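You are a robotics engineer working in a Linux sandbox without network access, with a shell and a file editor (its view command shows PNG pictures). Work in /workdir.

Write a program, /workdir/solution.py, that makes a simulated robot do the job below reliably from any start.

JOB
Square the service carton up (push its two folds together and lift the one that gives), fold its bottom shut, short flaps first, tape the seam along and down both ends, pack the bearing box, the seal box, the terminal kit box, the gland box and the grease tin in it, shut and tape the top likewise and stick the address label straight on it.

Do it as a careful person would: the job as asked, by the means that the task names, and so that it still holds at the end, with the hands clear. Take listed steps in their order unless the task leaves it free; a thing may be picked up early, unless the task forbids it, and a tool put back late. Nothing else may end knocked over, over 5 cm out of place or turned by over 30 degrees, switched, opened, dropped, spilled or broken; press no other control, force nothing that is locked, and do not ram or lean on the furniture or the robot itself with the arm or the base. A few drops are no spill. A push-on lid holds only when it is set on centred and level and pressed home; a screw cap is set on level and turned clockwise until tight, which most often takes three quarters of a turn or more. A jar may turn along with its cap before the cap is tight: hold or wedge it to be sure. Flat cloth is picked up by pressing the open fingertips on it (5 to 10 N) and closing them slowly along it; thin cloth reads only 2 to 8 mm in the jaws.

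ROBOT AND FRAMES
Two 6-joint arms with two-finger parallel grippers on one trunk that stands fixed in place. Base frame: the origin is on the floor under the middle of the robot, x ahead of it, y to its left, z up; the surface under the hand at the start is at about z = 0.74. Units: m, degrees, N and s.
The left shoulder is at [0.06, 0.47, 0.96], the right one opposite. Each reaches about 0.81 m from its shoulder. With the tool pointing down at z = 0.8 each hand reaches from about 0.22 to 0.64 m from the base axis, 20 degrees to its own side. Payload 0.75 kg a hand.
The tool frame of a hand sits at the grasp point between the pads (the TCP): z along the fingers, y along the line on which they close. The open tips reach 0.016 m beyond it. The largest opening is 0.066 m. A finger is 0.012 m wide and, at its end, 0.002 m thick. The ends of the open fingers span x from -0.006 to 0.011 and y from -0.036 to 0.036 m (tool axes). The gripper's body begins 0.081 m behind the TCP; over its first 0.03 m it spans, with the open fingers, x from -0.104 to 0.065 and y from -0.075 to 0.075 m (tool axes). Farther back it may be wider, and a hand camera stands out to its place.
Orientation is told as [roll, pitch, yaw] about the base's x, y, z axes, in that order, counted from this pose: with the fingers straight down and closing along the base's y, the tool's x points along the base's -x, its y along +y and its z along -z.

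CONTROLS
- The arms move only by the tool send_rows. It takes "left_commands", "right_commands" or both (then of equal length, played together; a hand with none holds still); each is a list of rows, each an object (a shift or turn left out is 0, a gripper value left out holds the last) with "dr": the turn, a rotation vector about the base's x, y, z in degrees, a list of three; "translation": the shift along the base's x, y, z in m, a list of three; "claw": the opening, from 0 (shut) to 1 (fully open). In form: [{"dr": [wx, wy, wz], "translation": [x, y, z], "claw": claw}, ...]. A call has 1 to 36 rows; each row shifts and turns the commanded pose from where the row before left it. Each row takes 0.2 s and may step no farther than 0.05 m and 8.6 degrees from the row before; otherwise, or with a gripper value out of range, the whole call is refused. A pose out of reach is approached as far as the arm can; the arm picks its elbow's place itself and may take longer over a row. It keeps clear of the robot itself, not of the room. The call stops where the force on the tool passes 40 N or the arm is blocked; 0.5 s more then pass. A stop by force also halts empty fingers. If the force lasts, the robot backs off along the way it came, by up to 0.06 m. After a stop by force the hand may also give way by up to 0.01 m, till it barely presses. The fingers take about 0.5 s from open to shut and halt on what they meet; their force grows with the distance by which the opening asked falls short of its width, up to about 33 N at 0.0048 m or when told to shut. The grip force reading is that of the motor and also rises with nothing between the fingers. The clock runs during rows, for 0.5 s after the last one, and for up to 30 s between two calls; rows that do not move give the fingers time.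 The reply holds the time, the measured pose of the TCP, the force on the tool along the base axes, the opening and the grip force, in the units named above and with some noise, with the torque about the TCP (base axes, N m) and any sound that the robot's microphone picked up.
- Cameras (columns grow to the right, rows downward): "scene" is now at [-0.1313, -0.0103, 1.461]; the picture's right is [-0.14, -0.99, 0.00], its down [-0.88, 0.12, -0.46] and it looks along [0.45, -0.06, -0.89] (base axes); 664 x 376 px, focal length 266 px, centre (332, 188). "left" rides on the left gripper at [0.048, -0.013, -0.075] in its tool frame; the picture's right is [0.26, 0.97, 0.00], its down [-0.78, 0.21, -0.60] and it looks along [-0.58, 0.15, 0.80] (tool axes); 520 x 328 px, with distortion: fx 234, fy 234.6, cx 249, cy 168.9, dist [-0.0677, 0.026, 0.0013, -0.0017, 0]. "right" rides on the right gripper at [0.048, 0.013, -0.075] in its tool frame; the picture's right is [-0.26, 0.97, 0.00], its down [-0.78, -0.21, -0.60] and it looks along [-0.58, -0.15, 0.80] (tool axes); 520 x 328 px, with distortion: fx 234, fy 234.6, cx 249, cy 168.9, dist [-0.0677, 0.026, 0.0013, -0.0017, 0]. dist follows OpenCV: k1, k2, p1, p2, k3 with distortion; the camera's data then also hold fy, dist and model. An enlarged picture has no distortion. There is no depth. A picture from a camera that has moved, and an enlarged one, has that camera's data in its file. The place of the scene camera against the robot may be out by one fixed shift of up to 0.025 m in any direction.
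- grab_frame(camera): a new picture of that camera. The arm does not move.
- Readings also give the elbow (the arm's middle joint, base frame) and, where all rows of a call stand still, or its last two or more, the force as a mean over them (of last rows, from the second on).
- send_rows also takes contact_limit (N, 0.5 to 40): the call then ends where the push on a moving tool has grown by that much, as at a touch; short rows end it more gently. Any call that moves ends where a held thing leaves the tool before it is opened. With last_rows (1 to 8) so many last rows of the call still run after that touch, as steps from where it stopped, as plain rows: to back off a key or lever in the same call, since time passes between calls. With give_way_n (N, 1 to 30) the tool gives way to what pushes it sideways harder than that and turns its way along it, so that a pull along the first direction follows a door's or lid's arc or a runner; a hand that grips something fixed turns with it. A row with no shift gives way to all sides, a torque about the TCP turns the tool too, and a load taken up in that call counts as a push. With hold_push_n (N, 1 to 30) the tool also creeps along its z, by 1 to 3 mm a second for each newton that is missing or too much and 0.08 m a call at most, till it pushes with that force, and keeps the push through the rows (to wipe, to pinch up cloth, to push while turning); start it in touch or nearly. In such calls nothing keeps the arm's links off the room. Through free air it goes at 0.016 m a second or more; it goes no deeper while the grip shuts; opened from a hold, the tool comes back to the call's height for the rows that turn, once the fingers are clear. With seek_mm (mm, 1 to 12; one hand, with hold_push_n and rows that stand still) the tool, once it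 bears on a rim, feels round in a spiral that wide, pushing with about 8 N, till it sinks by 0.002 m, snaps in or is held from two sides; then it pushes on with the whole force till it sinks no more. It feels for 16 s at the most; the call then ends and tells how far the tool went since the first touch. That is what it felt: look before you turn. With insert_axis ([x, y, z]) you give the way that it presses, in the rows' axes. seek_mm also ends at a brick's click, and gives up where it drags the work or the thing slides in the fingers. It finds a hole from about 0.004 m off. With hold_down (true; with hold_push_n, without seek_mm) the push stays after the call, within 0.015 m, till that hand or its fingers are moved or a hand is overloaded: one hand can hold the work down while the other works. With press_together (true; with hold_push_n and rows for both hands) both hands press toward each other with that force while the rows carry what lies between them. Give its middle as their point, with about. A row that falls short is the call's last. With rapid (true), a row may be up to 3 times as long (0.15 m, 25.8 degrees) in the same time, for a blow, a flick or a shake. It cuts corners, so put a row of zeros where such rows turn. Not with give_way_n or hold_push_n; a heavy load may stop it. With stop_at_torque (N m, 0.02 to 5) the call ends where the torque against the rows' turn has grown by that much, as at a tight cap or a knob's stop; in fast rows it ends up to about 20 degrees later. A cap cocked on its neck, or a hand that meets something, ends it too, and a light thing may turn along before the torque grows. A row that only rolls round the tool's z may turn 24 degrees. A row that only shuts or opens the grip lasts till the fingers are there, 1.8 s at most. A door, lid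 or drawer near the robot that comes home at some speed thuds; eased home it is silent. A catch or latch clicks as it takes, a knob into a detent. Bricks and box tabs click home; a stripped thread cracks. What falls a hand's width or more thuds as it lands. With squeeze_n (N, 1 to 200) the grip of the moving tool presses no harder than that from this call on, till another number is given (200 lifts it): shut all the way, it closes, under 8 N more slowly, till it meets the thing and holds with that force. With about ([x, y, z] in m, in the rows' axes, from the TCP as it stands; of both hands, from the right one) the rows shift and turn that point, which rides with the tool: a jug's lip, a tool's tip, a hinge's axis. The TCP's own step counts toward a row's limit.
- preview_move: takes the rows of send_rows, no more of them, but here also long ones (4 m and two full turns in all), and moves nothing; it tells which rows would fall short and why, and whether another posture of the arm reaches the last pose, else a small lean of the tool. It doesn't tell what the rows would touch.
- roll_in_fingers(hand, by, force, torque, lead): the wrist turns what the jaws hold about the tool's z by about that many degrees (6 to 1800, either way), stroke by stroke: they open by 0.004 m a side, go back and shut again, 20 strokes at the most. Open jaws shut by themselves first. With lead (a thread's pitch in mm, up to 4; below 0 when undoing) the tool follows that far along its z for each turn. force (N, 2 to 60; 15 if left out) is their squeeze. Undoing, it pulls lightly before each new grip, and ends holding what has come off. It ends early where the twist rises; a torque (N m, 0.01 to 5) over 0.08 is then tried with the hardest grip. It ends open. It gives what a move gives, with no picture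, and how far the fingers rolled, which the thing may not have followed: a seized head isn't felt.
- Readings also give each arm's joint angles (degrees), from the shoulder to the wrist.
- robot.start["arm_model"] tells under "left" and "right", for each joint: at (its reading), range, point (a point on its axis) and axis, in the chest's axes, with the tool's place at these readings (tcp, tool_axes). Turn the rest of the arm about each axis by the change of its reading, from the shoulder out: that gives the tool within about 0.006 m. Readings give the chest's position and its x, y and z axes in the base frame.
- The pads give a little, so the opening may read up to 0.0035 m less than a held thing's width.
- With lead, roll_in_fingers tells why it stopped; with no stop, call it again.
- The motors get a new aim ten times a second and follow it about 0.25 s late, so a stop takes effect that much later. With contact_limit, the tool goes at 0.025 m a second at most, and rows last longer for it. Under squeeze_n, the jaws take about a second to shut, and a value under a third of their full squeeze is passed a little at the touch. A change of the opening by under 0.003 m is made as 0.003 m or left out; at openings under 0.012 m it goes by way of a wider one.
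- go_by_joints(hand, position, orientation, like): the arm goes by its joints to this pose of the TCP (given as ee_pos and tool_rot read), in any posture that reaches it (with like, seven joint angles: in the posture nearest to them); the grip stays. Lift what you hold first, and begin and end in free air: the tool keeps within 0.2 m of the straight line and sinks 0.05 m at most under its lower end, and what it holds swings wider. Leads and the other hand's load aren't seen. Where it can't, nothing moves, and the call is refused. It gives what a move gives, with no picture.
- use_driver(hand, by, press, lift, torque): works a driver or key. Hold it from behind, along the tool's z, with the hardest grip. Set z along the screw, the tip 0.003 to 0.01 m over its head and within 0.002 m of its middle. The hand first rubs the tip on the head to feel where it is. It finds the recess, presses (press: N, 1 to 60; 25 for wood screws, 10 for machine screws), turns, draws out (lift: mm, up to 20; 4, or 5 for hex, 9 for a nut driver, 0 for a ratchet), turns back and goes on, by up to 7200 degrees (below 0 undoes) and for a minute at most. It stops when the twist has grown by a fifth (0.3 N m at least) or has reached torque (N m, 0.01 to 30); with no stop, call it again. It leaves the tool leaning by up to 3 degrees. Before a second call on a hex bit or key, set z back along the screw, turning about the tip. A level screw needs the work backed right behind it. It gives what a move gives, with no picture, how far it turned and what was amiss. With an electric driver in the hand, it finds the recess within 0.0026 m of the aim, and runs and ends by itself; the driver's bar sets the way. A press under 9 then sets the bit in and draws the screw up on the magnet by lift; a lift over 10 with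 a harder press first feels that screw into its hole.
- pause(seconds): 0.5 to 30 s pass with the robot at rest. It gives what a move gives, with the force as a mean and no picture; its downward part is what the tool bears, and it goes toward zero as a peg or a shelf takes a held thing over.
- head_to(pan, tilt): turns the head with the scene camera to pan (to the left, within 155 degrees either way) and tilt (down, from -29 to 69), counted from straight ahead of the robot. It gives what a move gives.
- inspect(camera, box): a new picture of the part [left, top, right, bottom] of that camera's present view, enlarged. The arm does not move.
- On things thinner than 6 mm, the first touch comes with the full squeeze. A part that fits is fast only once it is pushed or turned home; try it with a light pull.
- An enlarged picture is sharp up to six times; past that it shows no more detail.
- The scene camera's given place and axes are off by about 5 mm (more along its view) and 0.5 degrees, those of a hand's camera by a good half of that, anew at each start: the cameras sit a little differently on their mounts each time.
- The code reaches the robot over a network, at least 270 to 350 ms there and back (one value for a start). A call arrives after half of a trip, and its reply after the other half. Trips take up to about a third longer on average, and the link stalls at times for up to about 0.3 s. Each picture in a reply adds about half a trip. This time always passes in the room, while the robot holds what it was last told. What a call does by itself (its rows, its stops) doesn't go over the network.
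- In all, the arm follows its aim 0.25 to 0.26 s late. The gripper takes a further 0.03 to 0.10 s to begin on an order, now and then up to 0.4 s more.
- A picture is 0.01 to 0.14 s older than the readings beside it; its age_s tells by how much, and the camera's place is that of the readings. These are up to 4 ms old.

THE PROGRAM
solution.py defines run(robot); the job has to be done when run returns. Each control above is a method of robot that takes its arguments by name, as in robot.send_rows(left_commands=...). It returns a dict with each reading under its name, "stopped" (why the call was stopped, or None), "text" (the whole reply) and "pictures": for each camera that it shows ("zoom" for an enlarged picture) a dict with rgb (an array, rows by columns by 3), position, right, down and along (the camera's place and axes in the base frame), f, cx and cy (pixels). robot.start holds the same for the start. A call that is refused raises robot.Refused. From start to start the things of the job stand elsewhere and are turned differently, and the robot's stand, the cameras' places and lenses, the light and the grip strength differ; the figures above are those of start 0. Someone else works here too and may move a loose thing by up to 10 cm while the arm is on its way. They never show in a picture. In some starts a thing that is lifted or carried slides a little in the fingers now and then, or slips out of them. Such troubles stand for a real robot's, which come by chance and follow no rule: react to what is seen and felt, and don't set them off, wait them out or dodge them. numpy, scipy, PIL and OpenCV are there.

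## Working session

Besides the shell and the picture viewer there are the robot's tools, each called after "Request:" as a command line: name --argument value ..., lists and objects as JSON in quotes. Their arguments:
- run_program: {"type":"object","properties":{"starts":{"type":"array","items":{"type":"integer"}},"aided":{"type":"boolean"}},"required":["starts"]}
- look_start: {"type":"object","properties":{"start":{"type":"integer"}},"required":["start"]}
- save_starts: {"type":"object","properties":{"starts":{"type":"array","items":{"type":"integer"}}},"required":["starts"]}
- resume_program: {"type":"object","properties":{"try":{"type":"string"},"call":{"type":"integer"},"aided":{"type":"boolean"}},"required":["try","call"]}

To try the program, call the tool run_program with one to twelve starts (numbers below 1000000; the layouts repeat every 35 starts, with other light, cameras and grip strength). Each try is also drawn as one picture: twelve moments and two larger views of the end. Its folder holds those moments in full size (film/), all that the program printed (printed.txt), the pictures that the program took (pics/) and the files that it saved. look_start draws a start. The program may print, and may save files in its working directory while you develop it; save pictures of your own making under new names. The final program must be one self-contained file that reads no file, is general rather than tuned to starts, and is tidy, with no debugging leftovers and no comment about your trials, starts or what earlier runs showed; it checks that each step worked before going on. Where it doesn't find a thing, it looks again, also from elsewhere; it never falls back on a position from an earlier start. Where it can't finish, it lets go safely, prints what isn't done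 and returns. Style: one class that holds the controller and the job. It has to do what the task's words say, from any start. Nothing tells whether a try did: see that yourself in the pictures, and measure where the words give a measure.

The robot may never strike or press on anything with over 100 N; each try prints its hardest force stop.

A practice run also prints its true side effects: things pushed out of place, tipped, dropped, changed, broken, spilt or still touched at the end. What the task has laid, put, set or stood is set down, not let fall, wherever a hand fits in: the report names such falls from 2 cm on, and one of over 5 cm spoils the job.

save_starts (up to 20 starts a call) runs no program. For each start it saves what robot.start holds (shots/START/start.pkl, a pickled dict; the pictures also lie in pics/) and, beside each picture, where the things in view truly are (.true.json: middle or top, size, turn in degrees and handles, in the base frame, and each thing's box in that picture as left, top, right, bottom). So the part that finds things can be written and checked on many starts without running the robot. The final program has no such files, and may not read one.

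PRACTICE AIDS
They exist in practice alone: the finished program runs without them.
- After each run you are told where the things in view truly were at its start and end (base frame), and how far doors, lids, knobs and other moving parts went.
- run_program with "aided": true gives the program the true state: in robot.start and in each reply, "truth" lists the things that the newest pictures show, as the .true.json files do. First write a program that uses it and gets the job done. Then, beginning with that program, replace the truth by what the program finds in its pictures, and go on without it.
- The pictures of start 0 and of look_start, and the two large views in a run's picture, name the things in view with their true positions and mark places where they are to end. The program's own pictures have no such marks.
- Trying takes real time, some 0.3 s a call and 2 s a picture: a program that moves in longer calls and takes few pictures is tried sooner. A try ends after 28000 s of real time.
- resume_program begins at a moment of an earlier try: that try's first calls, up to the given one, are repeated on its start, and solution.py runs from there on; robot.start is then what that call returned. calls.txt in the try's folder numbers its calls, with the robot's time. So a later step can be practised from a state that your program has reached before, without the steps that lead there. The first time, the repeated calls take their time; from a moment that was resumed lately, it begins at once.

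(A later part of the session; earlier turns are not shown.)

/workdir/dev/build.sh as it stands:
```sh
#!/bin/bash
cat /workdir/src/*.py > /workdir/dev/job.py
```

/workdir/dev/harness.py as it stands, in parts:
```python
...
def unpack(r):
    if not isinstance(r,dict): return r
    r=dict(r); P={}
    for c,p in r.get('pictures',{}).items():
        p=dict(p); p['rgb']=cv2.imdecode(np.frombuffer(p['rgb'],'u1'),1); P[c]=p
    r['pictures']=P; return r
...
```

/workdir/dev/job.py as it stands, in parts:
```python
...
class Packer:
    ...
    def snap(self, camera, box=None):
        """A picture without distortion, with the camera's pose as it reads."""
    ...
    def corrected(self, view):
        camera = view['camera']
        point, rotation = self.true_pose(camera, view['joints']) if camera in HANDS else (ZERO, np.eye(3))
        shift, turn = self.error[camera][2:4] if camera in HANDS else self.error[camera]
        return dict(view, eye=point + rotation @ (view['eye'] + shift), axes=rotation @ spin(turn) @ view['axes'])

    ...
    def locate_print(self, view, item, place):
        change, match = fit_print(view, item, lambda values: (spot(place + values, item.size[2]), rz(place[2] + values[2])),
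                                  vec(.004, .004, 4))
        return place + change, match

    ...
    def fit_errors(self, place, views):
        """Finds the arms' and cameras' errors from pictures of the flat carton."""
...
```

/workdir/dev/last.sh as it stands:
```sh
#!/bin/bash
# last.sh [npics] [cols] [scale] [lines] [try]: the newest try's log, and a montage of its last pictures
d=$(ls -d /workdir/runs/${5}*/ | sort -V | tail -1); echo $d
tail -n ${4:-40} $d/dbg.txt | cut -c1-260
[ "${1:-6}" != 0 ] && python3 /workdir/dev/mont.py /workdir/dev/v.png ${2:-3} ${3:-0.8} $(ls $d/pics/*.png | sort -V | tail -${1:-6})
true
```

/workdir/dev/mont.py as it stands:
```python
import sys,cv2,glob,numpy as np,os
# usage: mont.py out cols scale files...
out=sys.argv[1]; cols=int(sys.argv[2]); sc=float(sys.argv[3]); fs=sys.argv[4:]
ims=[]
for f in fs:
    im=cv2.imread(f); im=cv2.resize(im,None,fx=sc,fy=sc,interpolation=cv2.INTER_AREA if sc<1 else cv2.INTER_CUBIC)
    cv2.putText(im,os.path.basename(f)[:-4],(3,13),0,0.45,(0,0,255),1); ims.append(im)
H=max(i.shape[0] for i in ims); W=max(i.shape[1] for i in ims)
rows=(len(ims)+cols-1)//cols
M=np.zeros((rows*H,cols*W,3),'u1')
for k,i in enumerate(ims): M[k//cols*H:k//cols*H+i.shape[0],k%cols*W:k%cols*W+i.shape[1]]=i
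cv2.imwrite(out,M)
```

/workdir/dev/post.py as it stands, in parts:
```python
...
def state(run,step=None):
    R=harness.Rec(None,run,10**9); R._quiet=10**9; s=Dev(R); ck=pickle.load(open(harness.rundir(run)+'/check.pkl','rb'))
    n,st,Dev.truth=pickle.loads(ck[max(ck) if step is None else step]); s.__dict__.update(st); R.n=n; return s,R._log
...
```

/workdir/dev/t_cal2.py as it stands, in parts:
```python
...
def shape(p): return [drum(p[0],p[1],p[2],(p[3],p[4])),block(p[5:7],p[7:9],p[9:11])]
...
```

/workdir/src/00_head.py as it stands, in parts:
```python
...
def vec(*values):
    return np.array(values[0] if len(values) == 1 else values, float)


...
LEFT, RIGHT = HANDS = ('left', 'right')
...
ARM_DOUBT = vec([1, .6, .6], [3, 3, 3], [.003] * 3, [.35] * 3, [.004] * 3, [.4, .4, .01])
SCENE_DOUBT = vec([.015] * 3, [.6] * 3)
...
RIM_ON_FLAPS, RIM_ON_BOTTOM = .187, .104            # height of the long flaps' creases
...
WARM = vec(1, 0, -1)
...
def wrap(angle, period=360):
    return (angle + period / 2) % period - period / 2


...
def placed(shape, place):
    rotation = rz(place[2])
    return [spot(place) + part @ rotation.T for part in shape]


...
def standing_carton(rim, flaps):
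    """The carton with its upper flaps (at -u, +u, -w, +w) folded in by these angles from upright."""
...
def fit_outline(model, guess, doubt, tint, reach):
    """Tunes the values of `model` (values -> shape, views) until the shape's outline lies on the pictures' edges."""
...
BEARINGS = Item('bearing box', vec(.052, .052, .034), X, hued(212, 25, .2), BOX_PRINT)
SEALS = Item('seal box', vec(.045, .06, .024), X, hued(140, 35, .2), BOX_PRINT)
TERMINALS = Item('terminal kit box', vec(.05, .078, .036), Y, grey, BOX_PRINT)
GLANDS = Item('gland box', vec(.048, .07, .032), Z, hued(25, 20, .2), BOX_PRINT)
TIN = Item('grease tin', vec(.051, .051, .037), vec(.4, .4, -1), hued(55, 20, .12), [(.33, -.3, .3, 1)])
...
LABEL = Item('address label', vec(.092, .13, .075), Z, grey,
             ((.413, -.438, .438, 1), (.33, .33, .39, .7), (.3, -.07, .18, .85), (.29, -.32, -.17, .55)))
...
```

```bash
cd /workdir; dev/last.sh 0 2 1.0 40; ls runs/088_start21/pics | tail -40 | tr '\n' ' '; d=runs/088_start21/pics; python3 dev/mont.py dev/v.png 3 0.7 $(ls $d/*zoom.png | sort -V | tail -15)
```

```text
/workdir/runs/088_start21/
[614] STEP 17 bend the front flap up again t 1189
[618] carton [349m -8m 25.1 -1256m 3.1 -41.5 -751m] [516m 545m 649m] | [355m -5m 748m -155 90] bb=90 fb=90 ft=-42 lb=90 rb=90 rw=88
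[626] gripped 3m 2m | lag -0 0 0; 0 0 1; | [355m -5m 748m -155 90] bb=90 fb=90 ft=-42 lb=90 rb=90 rw=88
[629] bent | lag -1 1 1; -1 1 0; | [356m -6m 748m -155 90] bb=90 bt=1 fb=90 ft=-2 lb=90 rb=90 rw=88
[631] slid | lag -2 -2 0; -4 1 1; | [364m -33m 748m 121 90] bb=90 fb=90 ft=-2 lb=90 rb=90 rw=88
[634] bent | lag -1 -2 1; -3 1 0; | [363m -33m 748m 121 90] bb=90 fb=90 ft=18 lb=90 rb=90 rw=88
[642] carton [355m -33m -58.6 3.1 3.1 2.4 3.6] [486m 551m 779m] | [361m -34m 748m 120 90] bb=90 fb=90 lb=90 rb=90 rw=88
[642] STEP 18 fold the short top flaps t 1243.6
[647] short -30 | lag 2 -3 -1; 3 0 -1;
[648] short -15 | lag 0 -1 -4; 2 -3 -6;
[649] short 0 | lag -0 -1 -4; 4 -4 -7;
[650] short 15 | lag -1 -2 -1; 1 1 -5;
[651] short 30 | lag -1 -4 -1; -2 4 -4;
[652] short 45 | lag -1 -4 -1; -3 5 -4;
[654] short 60 | lag -2 -4 -2; -1 3 -4; | [361m -34m 748m 120 90] bb=90 fb=90 lb=90 lt=51 rb=90 rt=54 rw=88
[657] short 75 | lag -0 -4 -3; 0 1 -3;
[661] short 90 | lag 1 -3 -1; -0 0 -2; | [361m -34m 748m 120 90] bb=90 fb=90 lb=90 lt=86 rb=90 rt=89 rw=88
[662] short 105 | lag 9 -0 1; -0 0 -1;
[665] short 120 | lag 3 -5 -1; 1 -0 0; | [361m -34m 748m 120 90] bb=90 fb=90 lb=90 lt=123 rb=90 rt=128 rw=88
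[666] short 133 | lag -1 0 -8; 0 0 -1;
[667] short 146 | lag -4 6 -15; 2 -3 -1;
[669] short | lag -4 5 -15; 2 -4 -0; | [361m -34m 748m 120 90] bb=90 fb=90 lb=90 lt=152 rb=90 rt=130 rw=88
[678] carton [351m -28m -58.9 90.1 91.5 -5.6 3.5] [366m 476m 760m] | [361m -34m 748m 120 90] bb=90 fb=90 lb=90 lt=92 rb=90 rt=79 rw=88
[678] STEP 19 turn the carton back t 1312.4
[687] gripped 3m 2m | lag -1 0 1; -0 1 0; | [361m -34m 748m 120 90] bb=90 fb=90 ft=-1 lb=90 lt=92 rb=90 rt=79 rw=88
[689] slid | lag 3 1 1; 2 1 0; | [393m -53m 748m 154 90] bb=90 fb=90 lb=90 lt=92 rb=90 rt=79 rw=88
[697] carton [386m -53m -25.2 90.4 91.2 -1.4 2.5] [451m 684m 711m] | [393m -53m 748m 154 90] bb=90 fb=90 lb=90 lt=92 rb=90 rt=79 rw=88
[697] STEP 20 fold the long top flaps t 1347.8
[708] long [-44m -39m 11m] | lag -44 -39 11; -3 5 -1; | [393m -53m 748m 154 90] bb=90 bt=1 fb=90 ft=23 lb=90 lt=92 rb=90 rt=79 rw=88
[716] long [-0m 2m -2m] | lag -6 -4 -0; -0 2 -2; | [393m -53m 748m 154 90] bb=90 fb=90 ft=86 lb=90 lt=92 rb=90 rt=89 rw=88
[721] carton [391m -50m -24.9 89 91.6 46 47.4] [386m 458m 508m] | [393m -53m 748m 154 90] bb=90 fb=90 ft=45 lb=90 lt=92 rb=90 rt=90 rw=88
[721] STEP 21 hold the top shut t 1388.2
[731] held [-36m -8m 110m] | lag 6 -1 2; -2 -0 -3; | [393m -53m 748m 154 90] bb=90 fb=90 ft=90 lb=90 lt=92 rb=90 rt=90 rw=88
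[734] carton [390m -49m -24.4 90.1 90.2 89.7 91.2] [402m 475m] | [393m -53m 748m 154 90] bb=90 fb=90 ft=90 lb=90 lt=92 rb=90 rt=90 rw=88
[734] END t 1413
718_zoom.json 718_zoom.png 725_zoom.json 725_zoom.png 729_zoom.json 729_zoom.png 734_zoom.json 734_zoom.png 741_zoom.json 741_zoom.png 742_left.json 742_left.png 743_right.json 743_right.png 752_zoom.json 752_zoom.png 754_zoom.json 754_zoom.png 761_zoom.json 761_zoom.png 762_left.json 762_left.png 763_right.json 763_right.png 774_zoom.json 774_zoom.png 782_zoom.json 782_zoom.png 785_zoom.json 785_zoom.png 786_left.json 786_left.png 787_right.json 787_right.png 797_zoom.json 797_zoom.png 799_zoom.json 799_zoom.png 800_right.json 800_right.png 
```

View /workdir/dev/v.png

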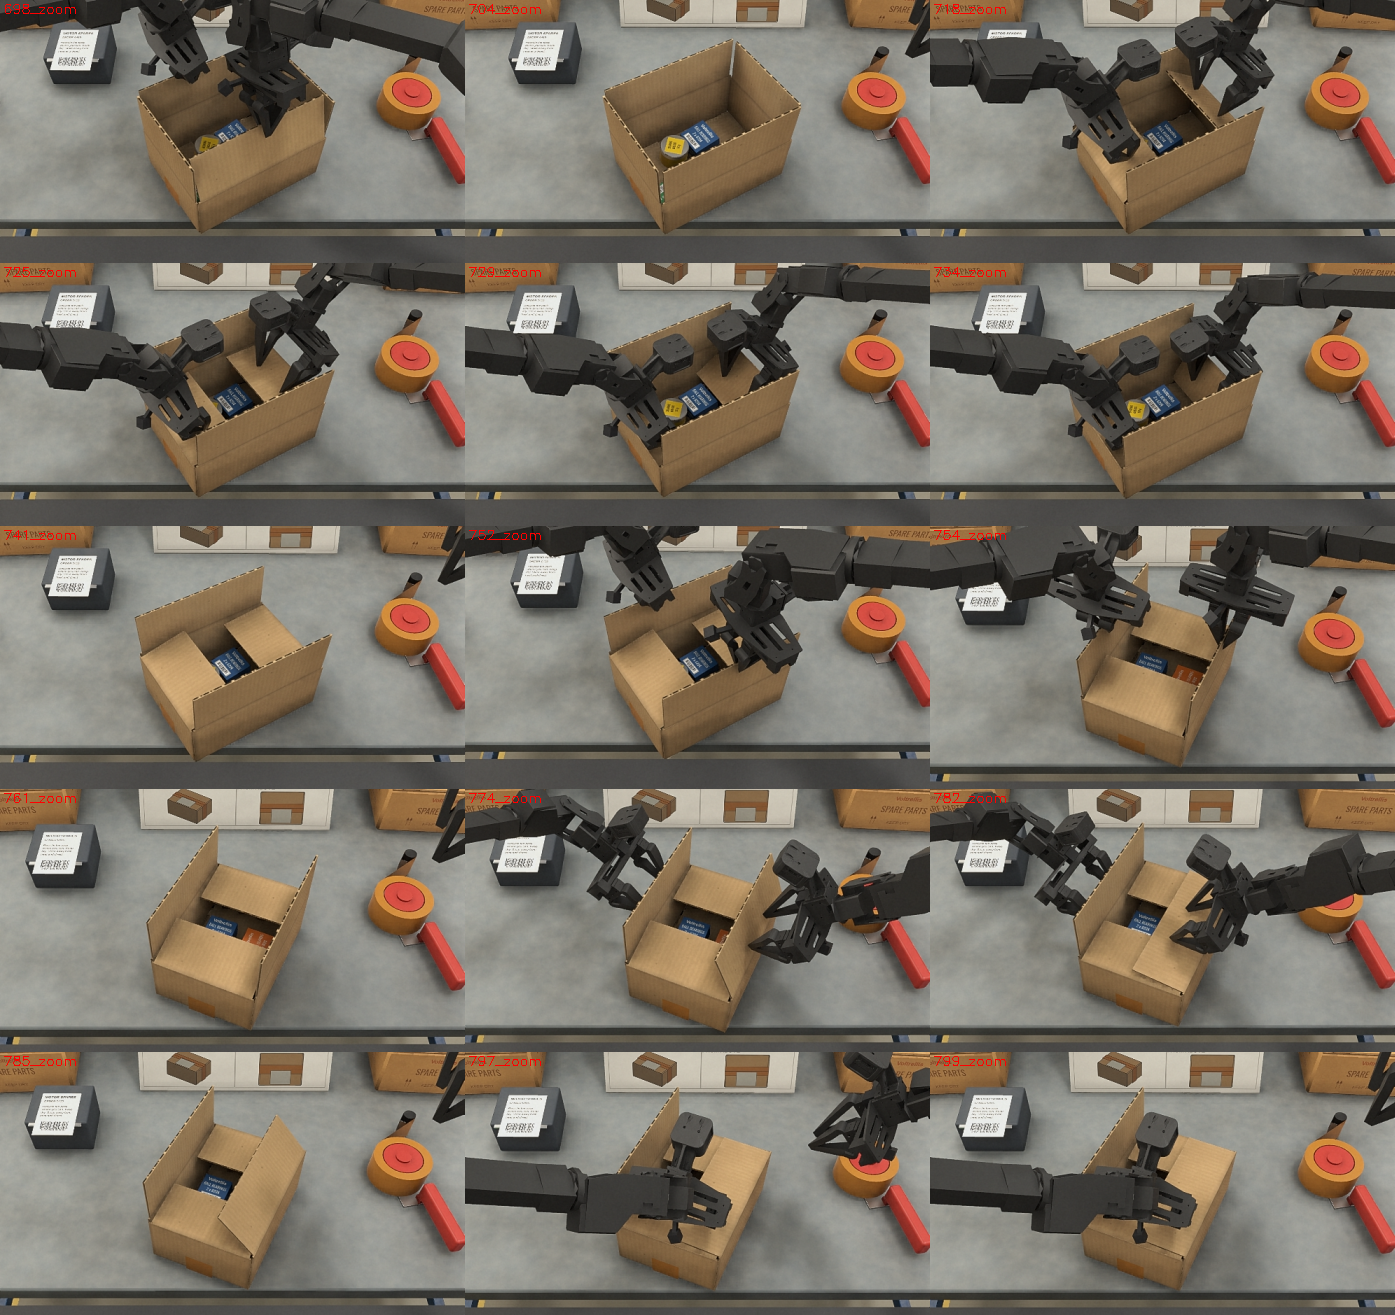

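```bash
cd /workdir; d=runs/088_start21; python3 - <<'EOF'
import cv2,numpy as np
d='/workdir/runs/088_start21/'
a=[cv2.imread(d+f) for f in ('fit_0642_carton.png','fit_0678_carton.png')]
z=cv2.imread(d+'pics/734_zoom.png'); z=cv2.resize(z,None,fx=1.6,fy=1.6); c=np.zeros((z.shape[0],a[0].shape[1],3),'u1'); c[:,:z.shape[1]]=z
cv2.imwrite('/workdir/dev/v.png',np.vstack(a+[c]))
EOF
grep -h "carton \[" runs/079_start21/dbg.txt runs/085_start21/dbg.txt runs/087_start21/dbg.txt runs/06[4-9]_start21/dbg.txt| cut -c1-170
```

```text
[352] carton [396m -47m -24.3 90.1 90.1 90.1 91] [490m 684m 750m] | [396m -44m 921m -26 90] bb=90 bt=2 fb=90 lb=92 rb=92 rw=88
[398] carton [386m -49m -95m 780m 2.4 1009m 1.7] [676m 702m 847m] | [379m -50m 840m 179 90] bb=90 fb=90 lb=90 rb=90 rw=88
[422] carton [392m -50m -24.8 1.6 3.2 -44.4 3.3] [590m 623m 653m] | [397m -51m 748m 154 90] bb=90 fb=90 ft=-42 lb=90 rb=90 rw=88
[426] carton [348m -8m 25.5 405m 3.1 -42.4 330m] [442m 512m 658m] | [355m -5m 748m -155 90] bb=90 fb=90 ft=-42 lb=90 rb=90 rw=88
[464] carton [348m -8m 25.5 -1.5 3.1 -41.7 -607m] [474m 512m 649m] | [355m -5m 748m -155 90] bb=90 fb=90 ft=-42 lb=90 rb=90 rw=88
[528] carton [348m -8m 25.5 -903m 3.1 -41.6 -393m] [521m 532m 649m] | [354m -6m 748m -155 90] bb=90 fb=90 ft=-42 lb=90 rb=90 rw=88
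[561] carton [348m -8m 25.5 1058m 3.1 -41.6 -432m] [474m 525m 603m] | [354m -6m 748m -155 90] bb=90 fb=90 ft=-42 lb=90 rb=90 rw=88
[591] carton [348m -8m 25.4 -1008m 3.2 -41.6 -372m] [462m 529m 676m] | [354m -6m 748m -155 90] bb=90 fb=90 ft=-42 lb=90 rb=90 rw=88
[151] carton [368m -36m -90.1 -19.3 -18.9 266m -1.8] [393m 577m 776m] | [370m -33m 921m -90 90] lb=-19 rb=-19 rw=89
[141] carton [379m -41m -91.9 -18.8 -19.8 2.6 -3] [474m 500m 659m] | [380m -37m 921m -91 90] lb=-19 rb=-20 rw=87
[183] carton [380m -40m -90.3 89.5 89.7 -1.6 -3.1] [563m 641m 667m] | [382m -36m 921m -90 90] bb=-1 lb=98 rb=99 rw=88
[195] carton [395m -53m -25.7 90 89.5 -1167m -1201m] [475m 521m 712m] | [391m -51m 921m -26 90] bb=-1 lb=92 rb=92 rw=88
[219] carton [394m -52m -24.9 89.5 88.2 46.8 47] [301m 641m 642m] | [392m -51m 921m -26 90] bb=48 fb=48 ft=2 lb=92 rb=92 rw=88
```

View /workdir/dev/v.png

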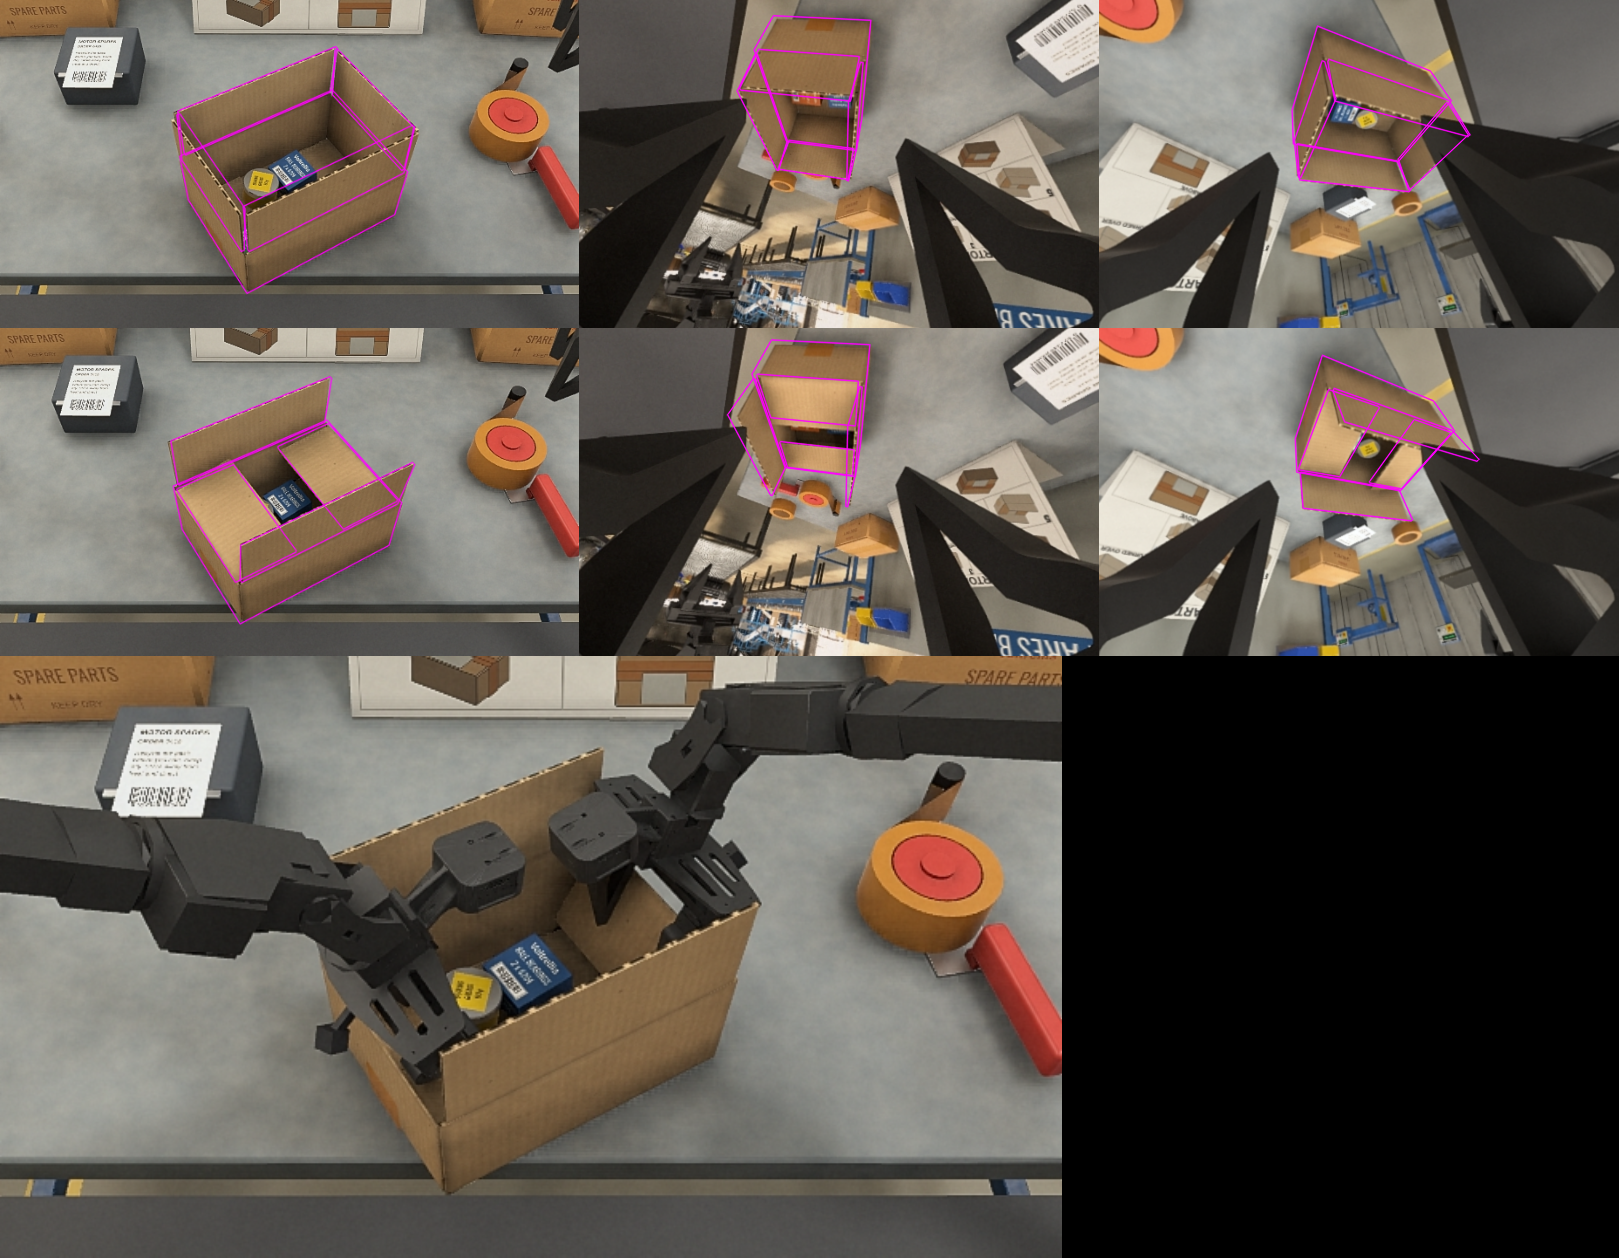

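```bash
cd /workdir
ls -d runs/086*; grep -h -A3 "calibrated" runs/086_start{3,5,10,12}/dbg.txt | cut -c1-420; cat dev/t_print.py; cat dev/x3.py
```

```text
runs/086_start10
runs/086_start12
runs/086_start14
runs/086_start16
runs/086_start22
runs/086_start23
runs/086_start3
runs/086_start5
[47] calibrated [380m -45m -77.8] [570m 940m 910m 780m 790m 910m 860m 950m 890m 830m 950m 730m 840m 860m 890m 780m 840m 770m 780m] left:[-23m -410m 11m 1.4 -429m -1101m 3m 1m -0m -251m 81m -6m -0m 2m -1m 87m 37m 0m] right:[-721m -593m -78m 1.9 1067m -1.4 -1m 2m 1m -166m -439m -40m 1m -2m 0m -113m 656m -0m] scene:[-5m -10m -31m 33m -256m 60m]
[47] STEP 1 square the carton up t 128.8
[74] TROUBLE done [1134 1168]
--
[47] calibrated [438m -52m -90] [730m 910m 820m 870m 740m 860m 910m 820m 800m 770m 890m 800m 750m 860m 720m 830m 740m 780m 750m] left:[-851m -155m 134m 3.1 -60m -1031m -1m -2m -0m -194m 23m 41m 1m 2m 0m -47m 41m 0m] right:[-661m -369m 77m 2 167m 257m 3m 0m -4m 91m 174m 8m 1m -2m -0m 122m 269m -0m] scene:[-18m -6m -18m -123m -577m 21m]
[47] STEP 1 square the carton up t 132
[74] TROUBLE done [1134 1168]
--
[48] calibrated [451m -94m -102.9] [740m 870m 950m 760m 820m 800m 790m 990m 930m 840m 980m 800m 850m 800m 850m 880m 800m 910m 850m] left:[21m -205m -124m -683m 582m -3.4 5m -2m -3m 156m -101m 51m 1m 2m -0m 50m 363m -0m] right:[-1002m -502m -514m 4.4 -548m -668m 2m 1m 1m 417m 35m -19m -1m -2m -1m -34m 533m -0m] scene:[3m -4m -9m 3m 468m 608m]
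[48] STEP 1 square the carton up t 141.9
[75] TROUBLE done [1134 1168]
--
[46] calibrated [446m 27m -102.4] [780m 910m 810m 680m 770m 750m 780m 850m 830m 880m 910m 920m 810m 860m 800m 780m 920m 850m 820m] left:[1.5 -274m -300m -2.4 -2.2 -4.9 1m 4m -1m -313m -306m 22m -2m -1m 0m 229m 382m -0m] right:[509m 129m -115m -2.6 1.4 -2.7 1m 0m -2m 16m -178m -34m 2m 1m 0m -394m -76m 0m] scene:[-2m -2m -18m 229m 289m -447m]
[46] STEP 1 square the carton up t 115
[73] TROUBLE done [1134 1168]
import sys; sys.path.insert(0,'/workdir/dev')
import subprocess; subprocess.run('/workdir/dev/build.sh')
from post import *
D=pickle.load(open('/workdir/dev/items.pkl','rb')); s=Packer.__new__(Packer)
for n,d in D.items():
    o=[]
    for it in (BEARINGS,SEALS,TERMINALS,GLANDS,TIN,LABEL):
        t=d['truth'][it.name]; T=vec(*t['centre'][:2],t['yaw'])+d['off']*(1,1,0); t0=time.time()
        v=d['right' if it is TIN else 'left']; p,m=s.search_print(v,it,vec(.47,-.3 if it is TIN else .3),(.28,.33))
        p1,m1=s.locate_print(v,it,p); p2,m2=s.locate_print(d[it.name][1],it,p1)
        e=lambda p:'%.0f,%.0f,%.0f'%(*(p-T)[:2]*1e3,wrap(p[2]-T[2],90 if it is TIN else 360))
        # best false match
        v2=dict(v,rgb=v['rgb'].copy()); px=project(v,placed([block(*[(-x*.6,x*.6) for x in it.size[:2]],(0,it.size[2]))],T)[0]); cv2.fillConvexPoly(v2['rgb'],cv2.convexHull(px.astype('i4')),[float(x) for x in np.nanmedian(v['rgb'],(0,1))])
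        f=s.search_print(v2,it,vec(.47,-.3 if it is TIN else .3),(.28,.33))[1]
        o.append(f'{m:.2f}/{f:.2f} {m1:.2f} {e(p1)} {m2:.2f} {e(p2)}')
    print(n,' | '.join(o),'%.1f'%(time.time()-t0))
def collect(self):
    self.look('scene'); self.zoom(vec(.42,.27,.76),.27); self.zoom(vec(.4,-.35,.76),.2)
    for name in ('bearing box','seal box','terminal kit box','gland box','grease tin','address label'):
        t=Dev.truth.get(name)
        if not t: continue
        c=vec(t['centre']); self.zoom(c,.09); hand=RIGHT if name=='grease tin' else LEFT
        c[2]=t['foot_top_z'][1]
        b=bearing(c-shoulder(hand)); step=90 if name=='bearing box' else 180
        h=b if name=='grease tin' else b+wrap(t['yaw']+90-b,step)
        if name=='address label': h=b
        for lean in (12,25,35,45,55):
            p=at(c+Z*.06,aim(h,lean))
            if self.reachable(hand,p): break
        else: continue
        self.travel(**{hand:p},rest=3); self.look(hand); self.park(hand)
    raise Trouble('done')
Dev.square_up=collect
```

```bash
cd /workdir; cat > dev/t_scene.py <<'EOF'
import sys; sys.path.insert(0,'/workdir/dev')
import subprocess; subprocess.run('/workdir/dev/build.sh')
from post import *
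import post
from multiprocessing import Pool
def raw(s,L,a,b):
    out={}
    class F:
        Refused=harness.OffRefused; n=0; _quiet=1
        def __getattr__(f,k): return lambda **kw: harness.unpack(cur[2])
    s.robot=F()
    for n,cur in enumerate(L):
        if n>b: break
        if isinstance(cur[2],dict): s.reading.update(cur[2])
        if n>=a and cur[0] in('grab_frame','inspect'): out[n]=s.snap(cur[1]['camera'],cur[1].get('box')); out[n]['truth']={t['name']:t for t in cur[2].get('truth') or []}
    return out
def one(run):
    s,L=state(run,1); n0=s.robot.n; V=raw(s,L,0,999); T={}
    for v in V.values(): T={**v['truth'],**T}
    cal=[v for n,v in V.items() if n<=n0][1:]; later=[v for n,v in V.items() if n>n0 and v['camera']=='scene']
    t=T.get('service carton'); true=vec(*t['centre'][:2],t['yaw']) if t else s.carton
    res=[]; guess=s.carton
    for name,model in VARIANTS.items():
        s.error={LEFT:ARM_DOUBT*0,RIGHT:ARM_DOUBT*0,'scene':SCENE_DOUBT*0}
        post.flat_carton=model
        place,shares=s.fit_errors(guess,cal); E=[]
        for it in (BEARINGS,SEALS,TERMINALS,GLANDS,TIN,LABEL):
            t=later[1]['truth'].get(it.name) or later[2]['truth'].get(it.name)
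            if not t: continue
            P=vec(*t['centre'][:2],t['yaw']); p,m=s.locate_print(s.corrected(later[2 if it is TIN else 1]),it,P)
            if m>.75: E.append((p-P)[:2]*1e3)
        res.append(f"{name}: carton {np.round((place-true)*(1e3,1e3,1),1)} items {np.round(np.mean(E,0),1)} sd {np.round(np.std(E,0),1)} z {s.error['scene'][0]*1e3} sh {shares[0]:.2f} {np.median(shares):.2f}")
    return run,res
base=flat_carton
def thick(d):
    def f():
        return [np.r_[p,p-Z*(d if i>1 else min(d,.004))] for i,p in enumerate(base())]
    return f
VARIANTS={'base':base,'t4':thick(.004),'t11':thick(.0115)}
np.set_printoptions(precision=1)
if __name__=='__main__':
    with Pool(7) as p:
        for run,res in p.map(one,[f'086_start{n}' for n in (3,5,10,12,14,16,23)]):
            print(run); [print('  ',r) for r in res]
EOF
nproc; time python3 dev/t_scene.py
```

```text
2
086_start3
   base: carton [-3.  -1.2  0.2] items [-4.5 -0.3] sd [1.1 0.6] z [ -5.   -9.6 -30.4] sh 0.57 0.84
   t4: carton [-3.2 -1.2  0.3] items [-3.6 -0.4] sd [0.6 0.7] z [  0.9  -6.7 -27.5] sh 0.71 0.84
   t11: carton [-2.1 -1.1  0.4] items [-3.4 -0.2] sd [0.4 0.7] z [ -0.6  -9.1 -28.4] sh 0.70 0.85
086_start5
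   base: carton [-0.6 -0.9  0. ] items [-4.2  0.6] sd [1.8 1.5] z [-18.6  -5.9 -17.8] sh 0.73 0.80
   t4: carton [-1.  -0.7  0.2] items [-2.3 -0.7] sd [1.3 0.5] z [ 1.8 -1.2 -7.1] sh 0.73 0.81
   t11: carton [-0.3 -0.3  0.2] items [-1.7 -0.2] sd [1.6 0.6] z [ 3.2 -1.1 -6.8] sh 0.81 0.81
086_start10
   base: carton [1.1 3.  1.1] items [-1.4  3. ] sd [2.5 1.4] z [ 2.7 -3.8 -9.6] sh 0.74 0.85
   t4: carton [2.1 2.9 1. ] items [-0.9  3. ] sd [2.4 1.5] z [  1.4  -4.4 -10.9] sh 0.77 0.84
   t11: carton [4.  2.9 0.9] items [-6.1  4.6] sd [3.5 2.3] z [-21.2   1.9 -25.9] sh 0.83 0.83
086_start12
   base: carton [-0.4 -4.1 -0.4] items [-0.7 -4.3] sd [0.5 0.4] z [ -2.2  -2.5 -18.2] sh 0.78 0.82
   t4: carton [ 0.2 -3.9 -0.4] items [-1.5 -4. ] sd [0.9 0.6] z [ -7.8  -0.  -22.2] sh 0.79 0.81
   t11: carton [ 0.1 -3.6 -0.5] items [ 0.7 -3.8] sd [0.8 0.5] z [  1.5  -2.4 -16.3] sh 0.80 0.81
086_start14
   base: carton [-2.1 -7.7 -0.2] items [-2.5 -7.6] sd [0.7 0.4] z [  6.4  -5.2 -19.2] sh 0.72 0.82
   t4: carton [-0.7 -7.9 -0.2] items [-2.2 -7.2] sd [1.2 0.2] z [  0.1  -8.  -23.1] sh 0.78 0.83
   t11: carton [ 1.4 -7.9 -0.1] items [-4.7 -6.5] sd [2.5 0.9] z [-16.6 -10.7 -33.9] sh 0.92 0.82
086_start16
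   base: carton [5.2 1.8 0.5] items [2.6 1.9] sd [2.5 1.1] z [  4.6   1.1 -14.3] sh 0.64 0.84
   t4: carton [6.8 1.9 0.4] items [3.4 2.3] sd [1.9 1.3] z [  0.2  -0.8 -17.4] sh 0.72 0.85
   t11: carton [8.6 1.7 0.4] items [0.1 2.8] sd [2.8 2.3] z [-16.9  -4.8 -27.8] sh 0.84 0.84
086_start23
   base: carton [-3.  -0.9  0.6] items [-3.8 -0.9] sd [2.2 0.6] z [  5.3  -0.3 -14.1] sh 0.66 0.75
   t4: carton [-2.5 -0.8  0.6] items [-4.5 -0.9] sd [1.8 0.6] z [ -0.5  -0.5 -18.1] sh 0.64 0.75
   t11: carton [-2.3 -0.9  0.6] items [-4.  -1.3] sd [2.8 0.8] z [  4.7  -3.3 -15.3] sh 0.66 0.73
real	0m51.973s
user	1m40.769s
sys	0m1.255s
```

```bash
cd /workdir; grep -h "over \|seen " runs/087_start21/dbg.txt | cut -c1-150 | awk '!s[$2$3$4$5]++' | head -30; grep -h calibrated runs/*_start21/dbg.txt | tail -2| cut -c1-500
cat > dev/t_find.py <<'EOF'
import sys; sys.path.insert(0,'/workdir/dev')
import subprocess; subprocess.run('/workdir/dev/build.sh')
from post import *
from t_scene import raw
np.set_printoptions(precision=1)
s,L=state('088',18); V=raw(s,L,130,999); ns=sorted(V)
cases={352:(RIM_ON_FLAPS,(90,90,90,90)),398:(RIM_ON_BOTTOM,(0,0,0,0)),426:(RIM_ON_BOTTOM,(0,0,-42,0)),591:(RIM_ON_BOTTOM,(0,0,-42,0)),642:(RIM_ON_BOTTOM,(0,0,0,0)),678:(RIM_ON_BOTTOM,(90,90,0,0)),697:(RIM_ON_BOTTOM,(90,90,0,0))}
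for n in ns:
    if V[n]['camera']=='right' and n-1 in V and V[n-1]['camera']=='left' and n-2 in V and n not in cases and n<300: cases[n]=None
e0=s.error['scene'].copy()
for n,c in sorted(cases.items()):
    vs=[V[n-2],V[n-1],V[n]]; T={}
    for v in vs: T.update(v['truth'])
    walls=[T.get('service carton'+k) for k in ('',' back wall')]
    if not all(walls): print(n,'no truth'); continue
    ctr=(vec(walls[0]['centre'])+vec(walls[1]['centre']))/2; 
    yaw=walls[0]['yaw']; yaw=wrap(yaw+30,180)-30
    if c is None:
        g=lambda k:T['service carton '+k]['now'] if 'service carton '+k in T else 0
        if ctr[2]<.86: continue
        c=RIM_ON_FLAPS,(g('left bottom flap'),)*2+(g('front bottom flap'),)*2
    true=vec(*ctr[:2],yaw); out=[]
    for name,free,use in (('all',0,(0,1,2)),('free',1,(0,1,2)),('hands',0,(1,2)),('left',0,(1,)),('right',0,(2,)),('scene',0,(0,))):
        def model(x):
            s.error['scene']=e0+x[7:].reshape(2,3)
            return placed(standing_carton(c[0],x[3:7]),x),[s.corrected(vs[i]) for i in use]
        x=fit_outline(model,np.r_[true+(.005,.005,1),c[1],np.zeros(6)],np.r_[.02,.02,6,[6]*4,vec([.006]*3,[.4]*3).ravel()*(free+1e-6)],WARM,20)
        out.append(f"{name} {(x[:3]-true)*(1e3,1e3,1)}"+(f" {x[3:7]-c[1]}" if free else ''))
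    print(n,round(yaw),*out)
EOF
python3 dev/t_find.py
```

```text
[400]   seen bearing box 875m [408m 225m 290.2] [418m 226m 757m -71 0]
[400]   seen seal box 870m [464m 336m 171.4] [474m 336m 752m 170 0]
[400]   seen terminal kit box 894m [303m 407m 76.8] [316m 410m 758m 76 0]
[400]   seen gland box 883m [311m 204m 62] [322m 206m 756m 61 0]
[400]   seen address label 912m [583m 282m 270.9] [590m 280m 815m -90 0]
[402]   seen grease tin 965m [315m -321m 90.4] [320m -320m 758m -90 0]
[422]   seen bearing box 876m [408m 225m 290.2] [418m 226m 757m -71 0]
[422]   seen seal box 869m [464m 336m 170.7] [474m 336m 752m 170 0]
[422]   seen gland box 882m [311m 204m 61.8] [322m 206m 756m 61 0]
[429] over bearing box [360 16 0 0 0] [414m 227m 290] 912m [418m 226m 757m -71 0]
[460]   seen gland box 880m [311m 204m 62] [322m 206m 756m 61 0]
[460]   seen address label 913m [583m 282m 271] [590m 280m 815m -90 0]
[467] over seal box [90 11 0 0 0] [470m 336m 170.4] 905m [474m 336m 752m 170 0]
[500] over terminal kit box [270 10 0 0 0] [311m 410m 76.2] 815m [316m 410m 758m 76 0]
[564] over gland box [270 17 0 0 0] [317m 205m 62] 874m [322m 206m 756m 61 0]
[587]   seen grease tin 967m [316m -322m 90.3] [320m -320m 758m -90 0]
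[594] over grease tin [240 36 0 0 0] [320m -321m 90.4] 974m [320m -320m 758m -90 0]
[45] calibrated [437m 35m -89.5] [760m 880m 860m 760m 860m 840m 820m 900m 860m 750m 920m 850m 810m 890m 790m 850m 860m 880m 980m] left:[-932m -272m -307m 2.2 3.0 -1.5 -1.2m 1.6m 2.9m -216m -82m 7.9m 3.3m 1.1m 1.5m -134m 378m 0.1m] right:[1059m -189m 140m -2.2 -1062m 1021m 4.0m 2.7m 3.0m 289m 113m -4.9m -2.6m -0.1m 3.3m -355m 2.7m 0.1m] scene:[-4.9m -10.3m -2.5m -469m 581m 343m]
[46] calibrated [437m 34m -89.5] [790m 900m 860m 730m 870m 860m 860m 850m 800m 920m 920m 860m 800m 890m 780m 720m 920m 870m 870m] left:[-875m -304m -313m 2.2 3 -1.5 -1m 1m 4m -271m -165m 12m 4m 1m -1m -73m 426m 0m] right:[1149m 81m -9m -2.2 -1048m 1180m 5m 3m 2m 241m 48m -3m -2m -0m 0m -408m -110m 0m] scene:[-21m -11m -15m -490m -462m 404m]
139 -91 all [-4.  -0.7 -1.1] free [-1.7 -0.5 -0.7] [ 0.3 -3.5  2.9 -1.2] hands [-1.6 -0.7  0.5] left [-3.3 -2.9  1.7] right [-3.3 -0.3 -1. ] scene [-6.6 -0.8 -0.9]
178 -90 all [-3.3 -1.4 -0. ] free [-0.2 -1.1 -0.3] [-0.8 -0.4 -3.   1.9] hands [-0.9 -1.2 -0.4] left [-2.9 -2.5  0.4] right [ 0.2  0.5 -0.5] scene [-3.5 -1.1 -0.2]
190 -26 all [-3.2  0.6  0.3] free [-1.3  0.5  0.1] [ 0.1 -1.4 -1.6  0.1] hands [-1.2  0.5 -0.5] left [-1.2 -0.8 -0.9] right [-1.1  1.5 -0.5] scene [-5.4  1.1  0.3]
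214 -26 all [-6.  -1.2  1.4] free [-2.2 -2.1  0.7] [ 0.  -0.7  1.1 -0.1] hands [-1.7 -1.8  0. ] left [-2.1 -4.   0.4] right [-4.8  0.6  0.4] scene [-7.1 -1.1  1.5]
352 -26 all [-2.8 -2.4  1.7] free [-1.9 -2.   1.1] [ 0.2 -5.9 -0.6 -2.1] hands [-1.7 -2.   0.3] left [-2.1 -3.1  0.5] right [-1.  -1.4  0.9] scene [-4.5 -1.8  1.7]
398 -1 all [-3.7 -0.6  0.8] free [-3.3 -1.6  1.3] [ 0.9  1.4 -0.9  2.8] hands [-3.2 -1.4  1.5] left [-4.6 -2.2  0.7] right [-2.1  0.1  1. ] scene [-3.8  0.9  0.9]
426 25 all [-3.4 -1.4  0.4] free [-3.1 -2.9  0.5] [-0.4  1.4  0.4  0.6] hands [-3.  -2.7  0.8] left [-4.7 -4.3  1. ] right [-2.8 -0.6  0.2] scene [-5.7 -2.3  0.1]
591 25 all [-3.5 -1.   0.4] free [-4.  -2.9  0.5] [-0.9  1.2  1.1 -0.1] hands [-4.7 -3.1  0.8] left [-5.3 -4.   0.9] right [-3.5 -0.4  0.2] scene [-5.7 -1.9  0.1]
642 no truth
678 no truth
697 -26 all [-4.5 -0.7  0.8] free [-1.7 -0.5  0.9] [-0.2  0.1 -1.5  1.5] hands [-1.4 -0.7  1.3] left [-2.4 -1.9  0.3] right [-1.4  0.1  0.9] scene [-7.   0.3  0.8]
```

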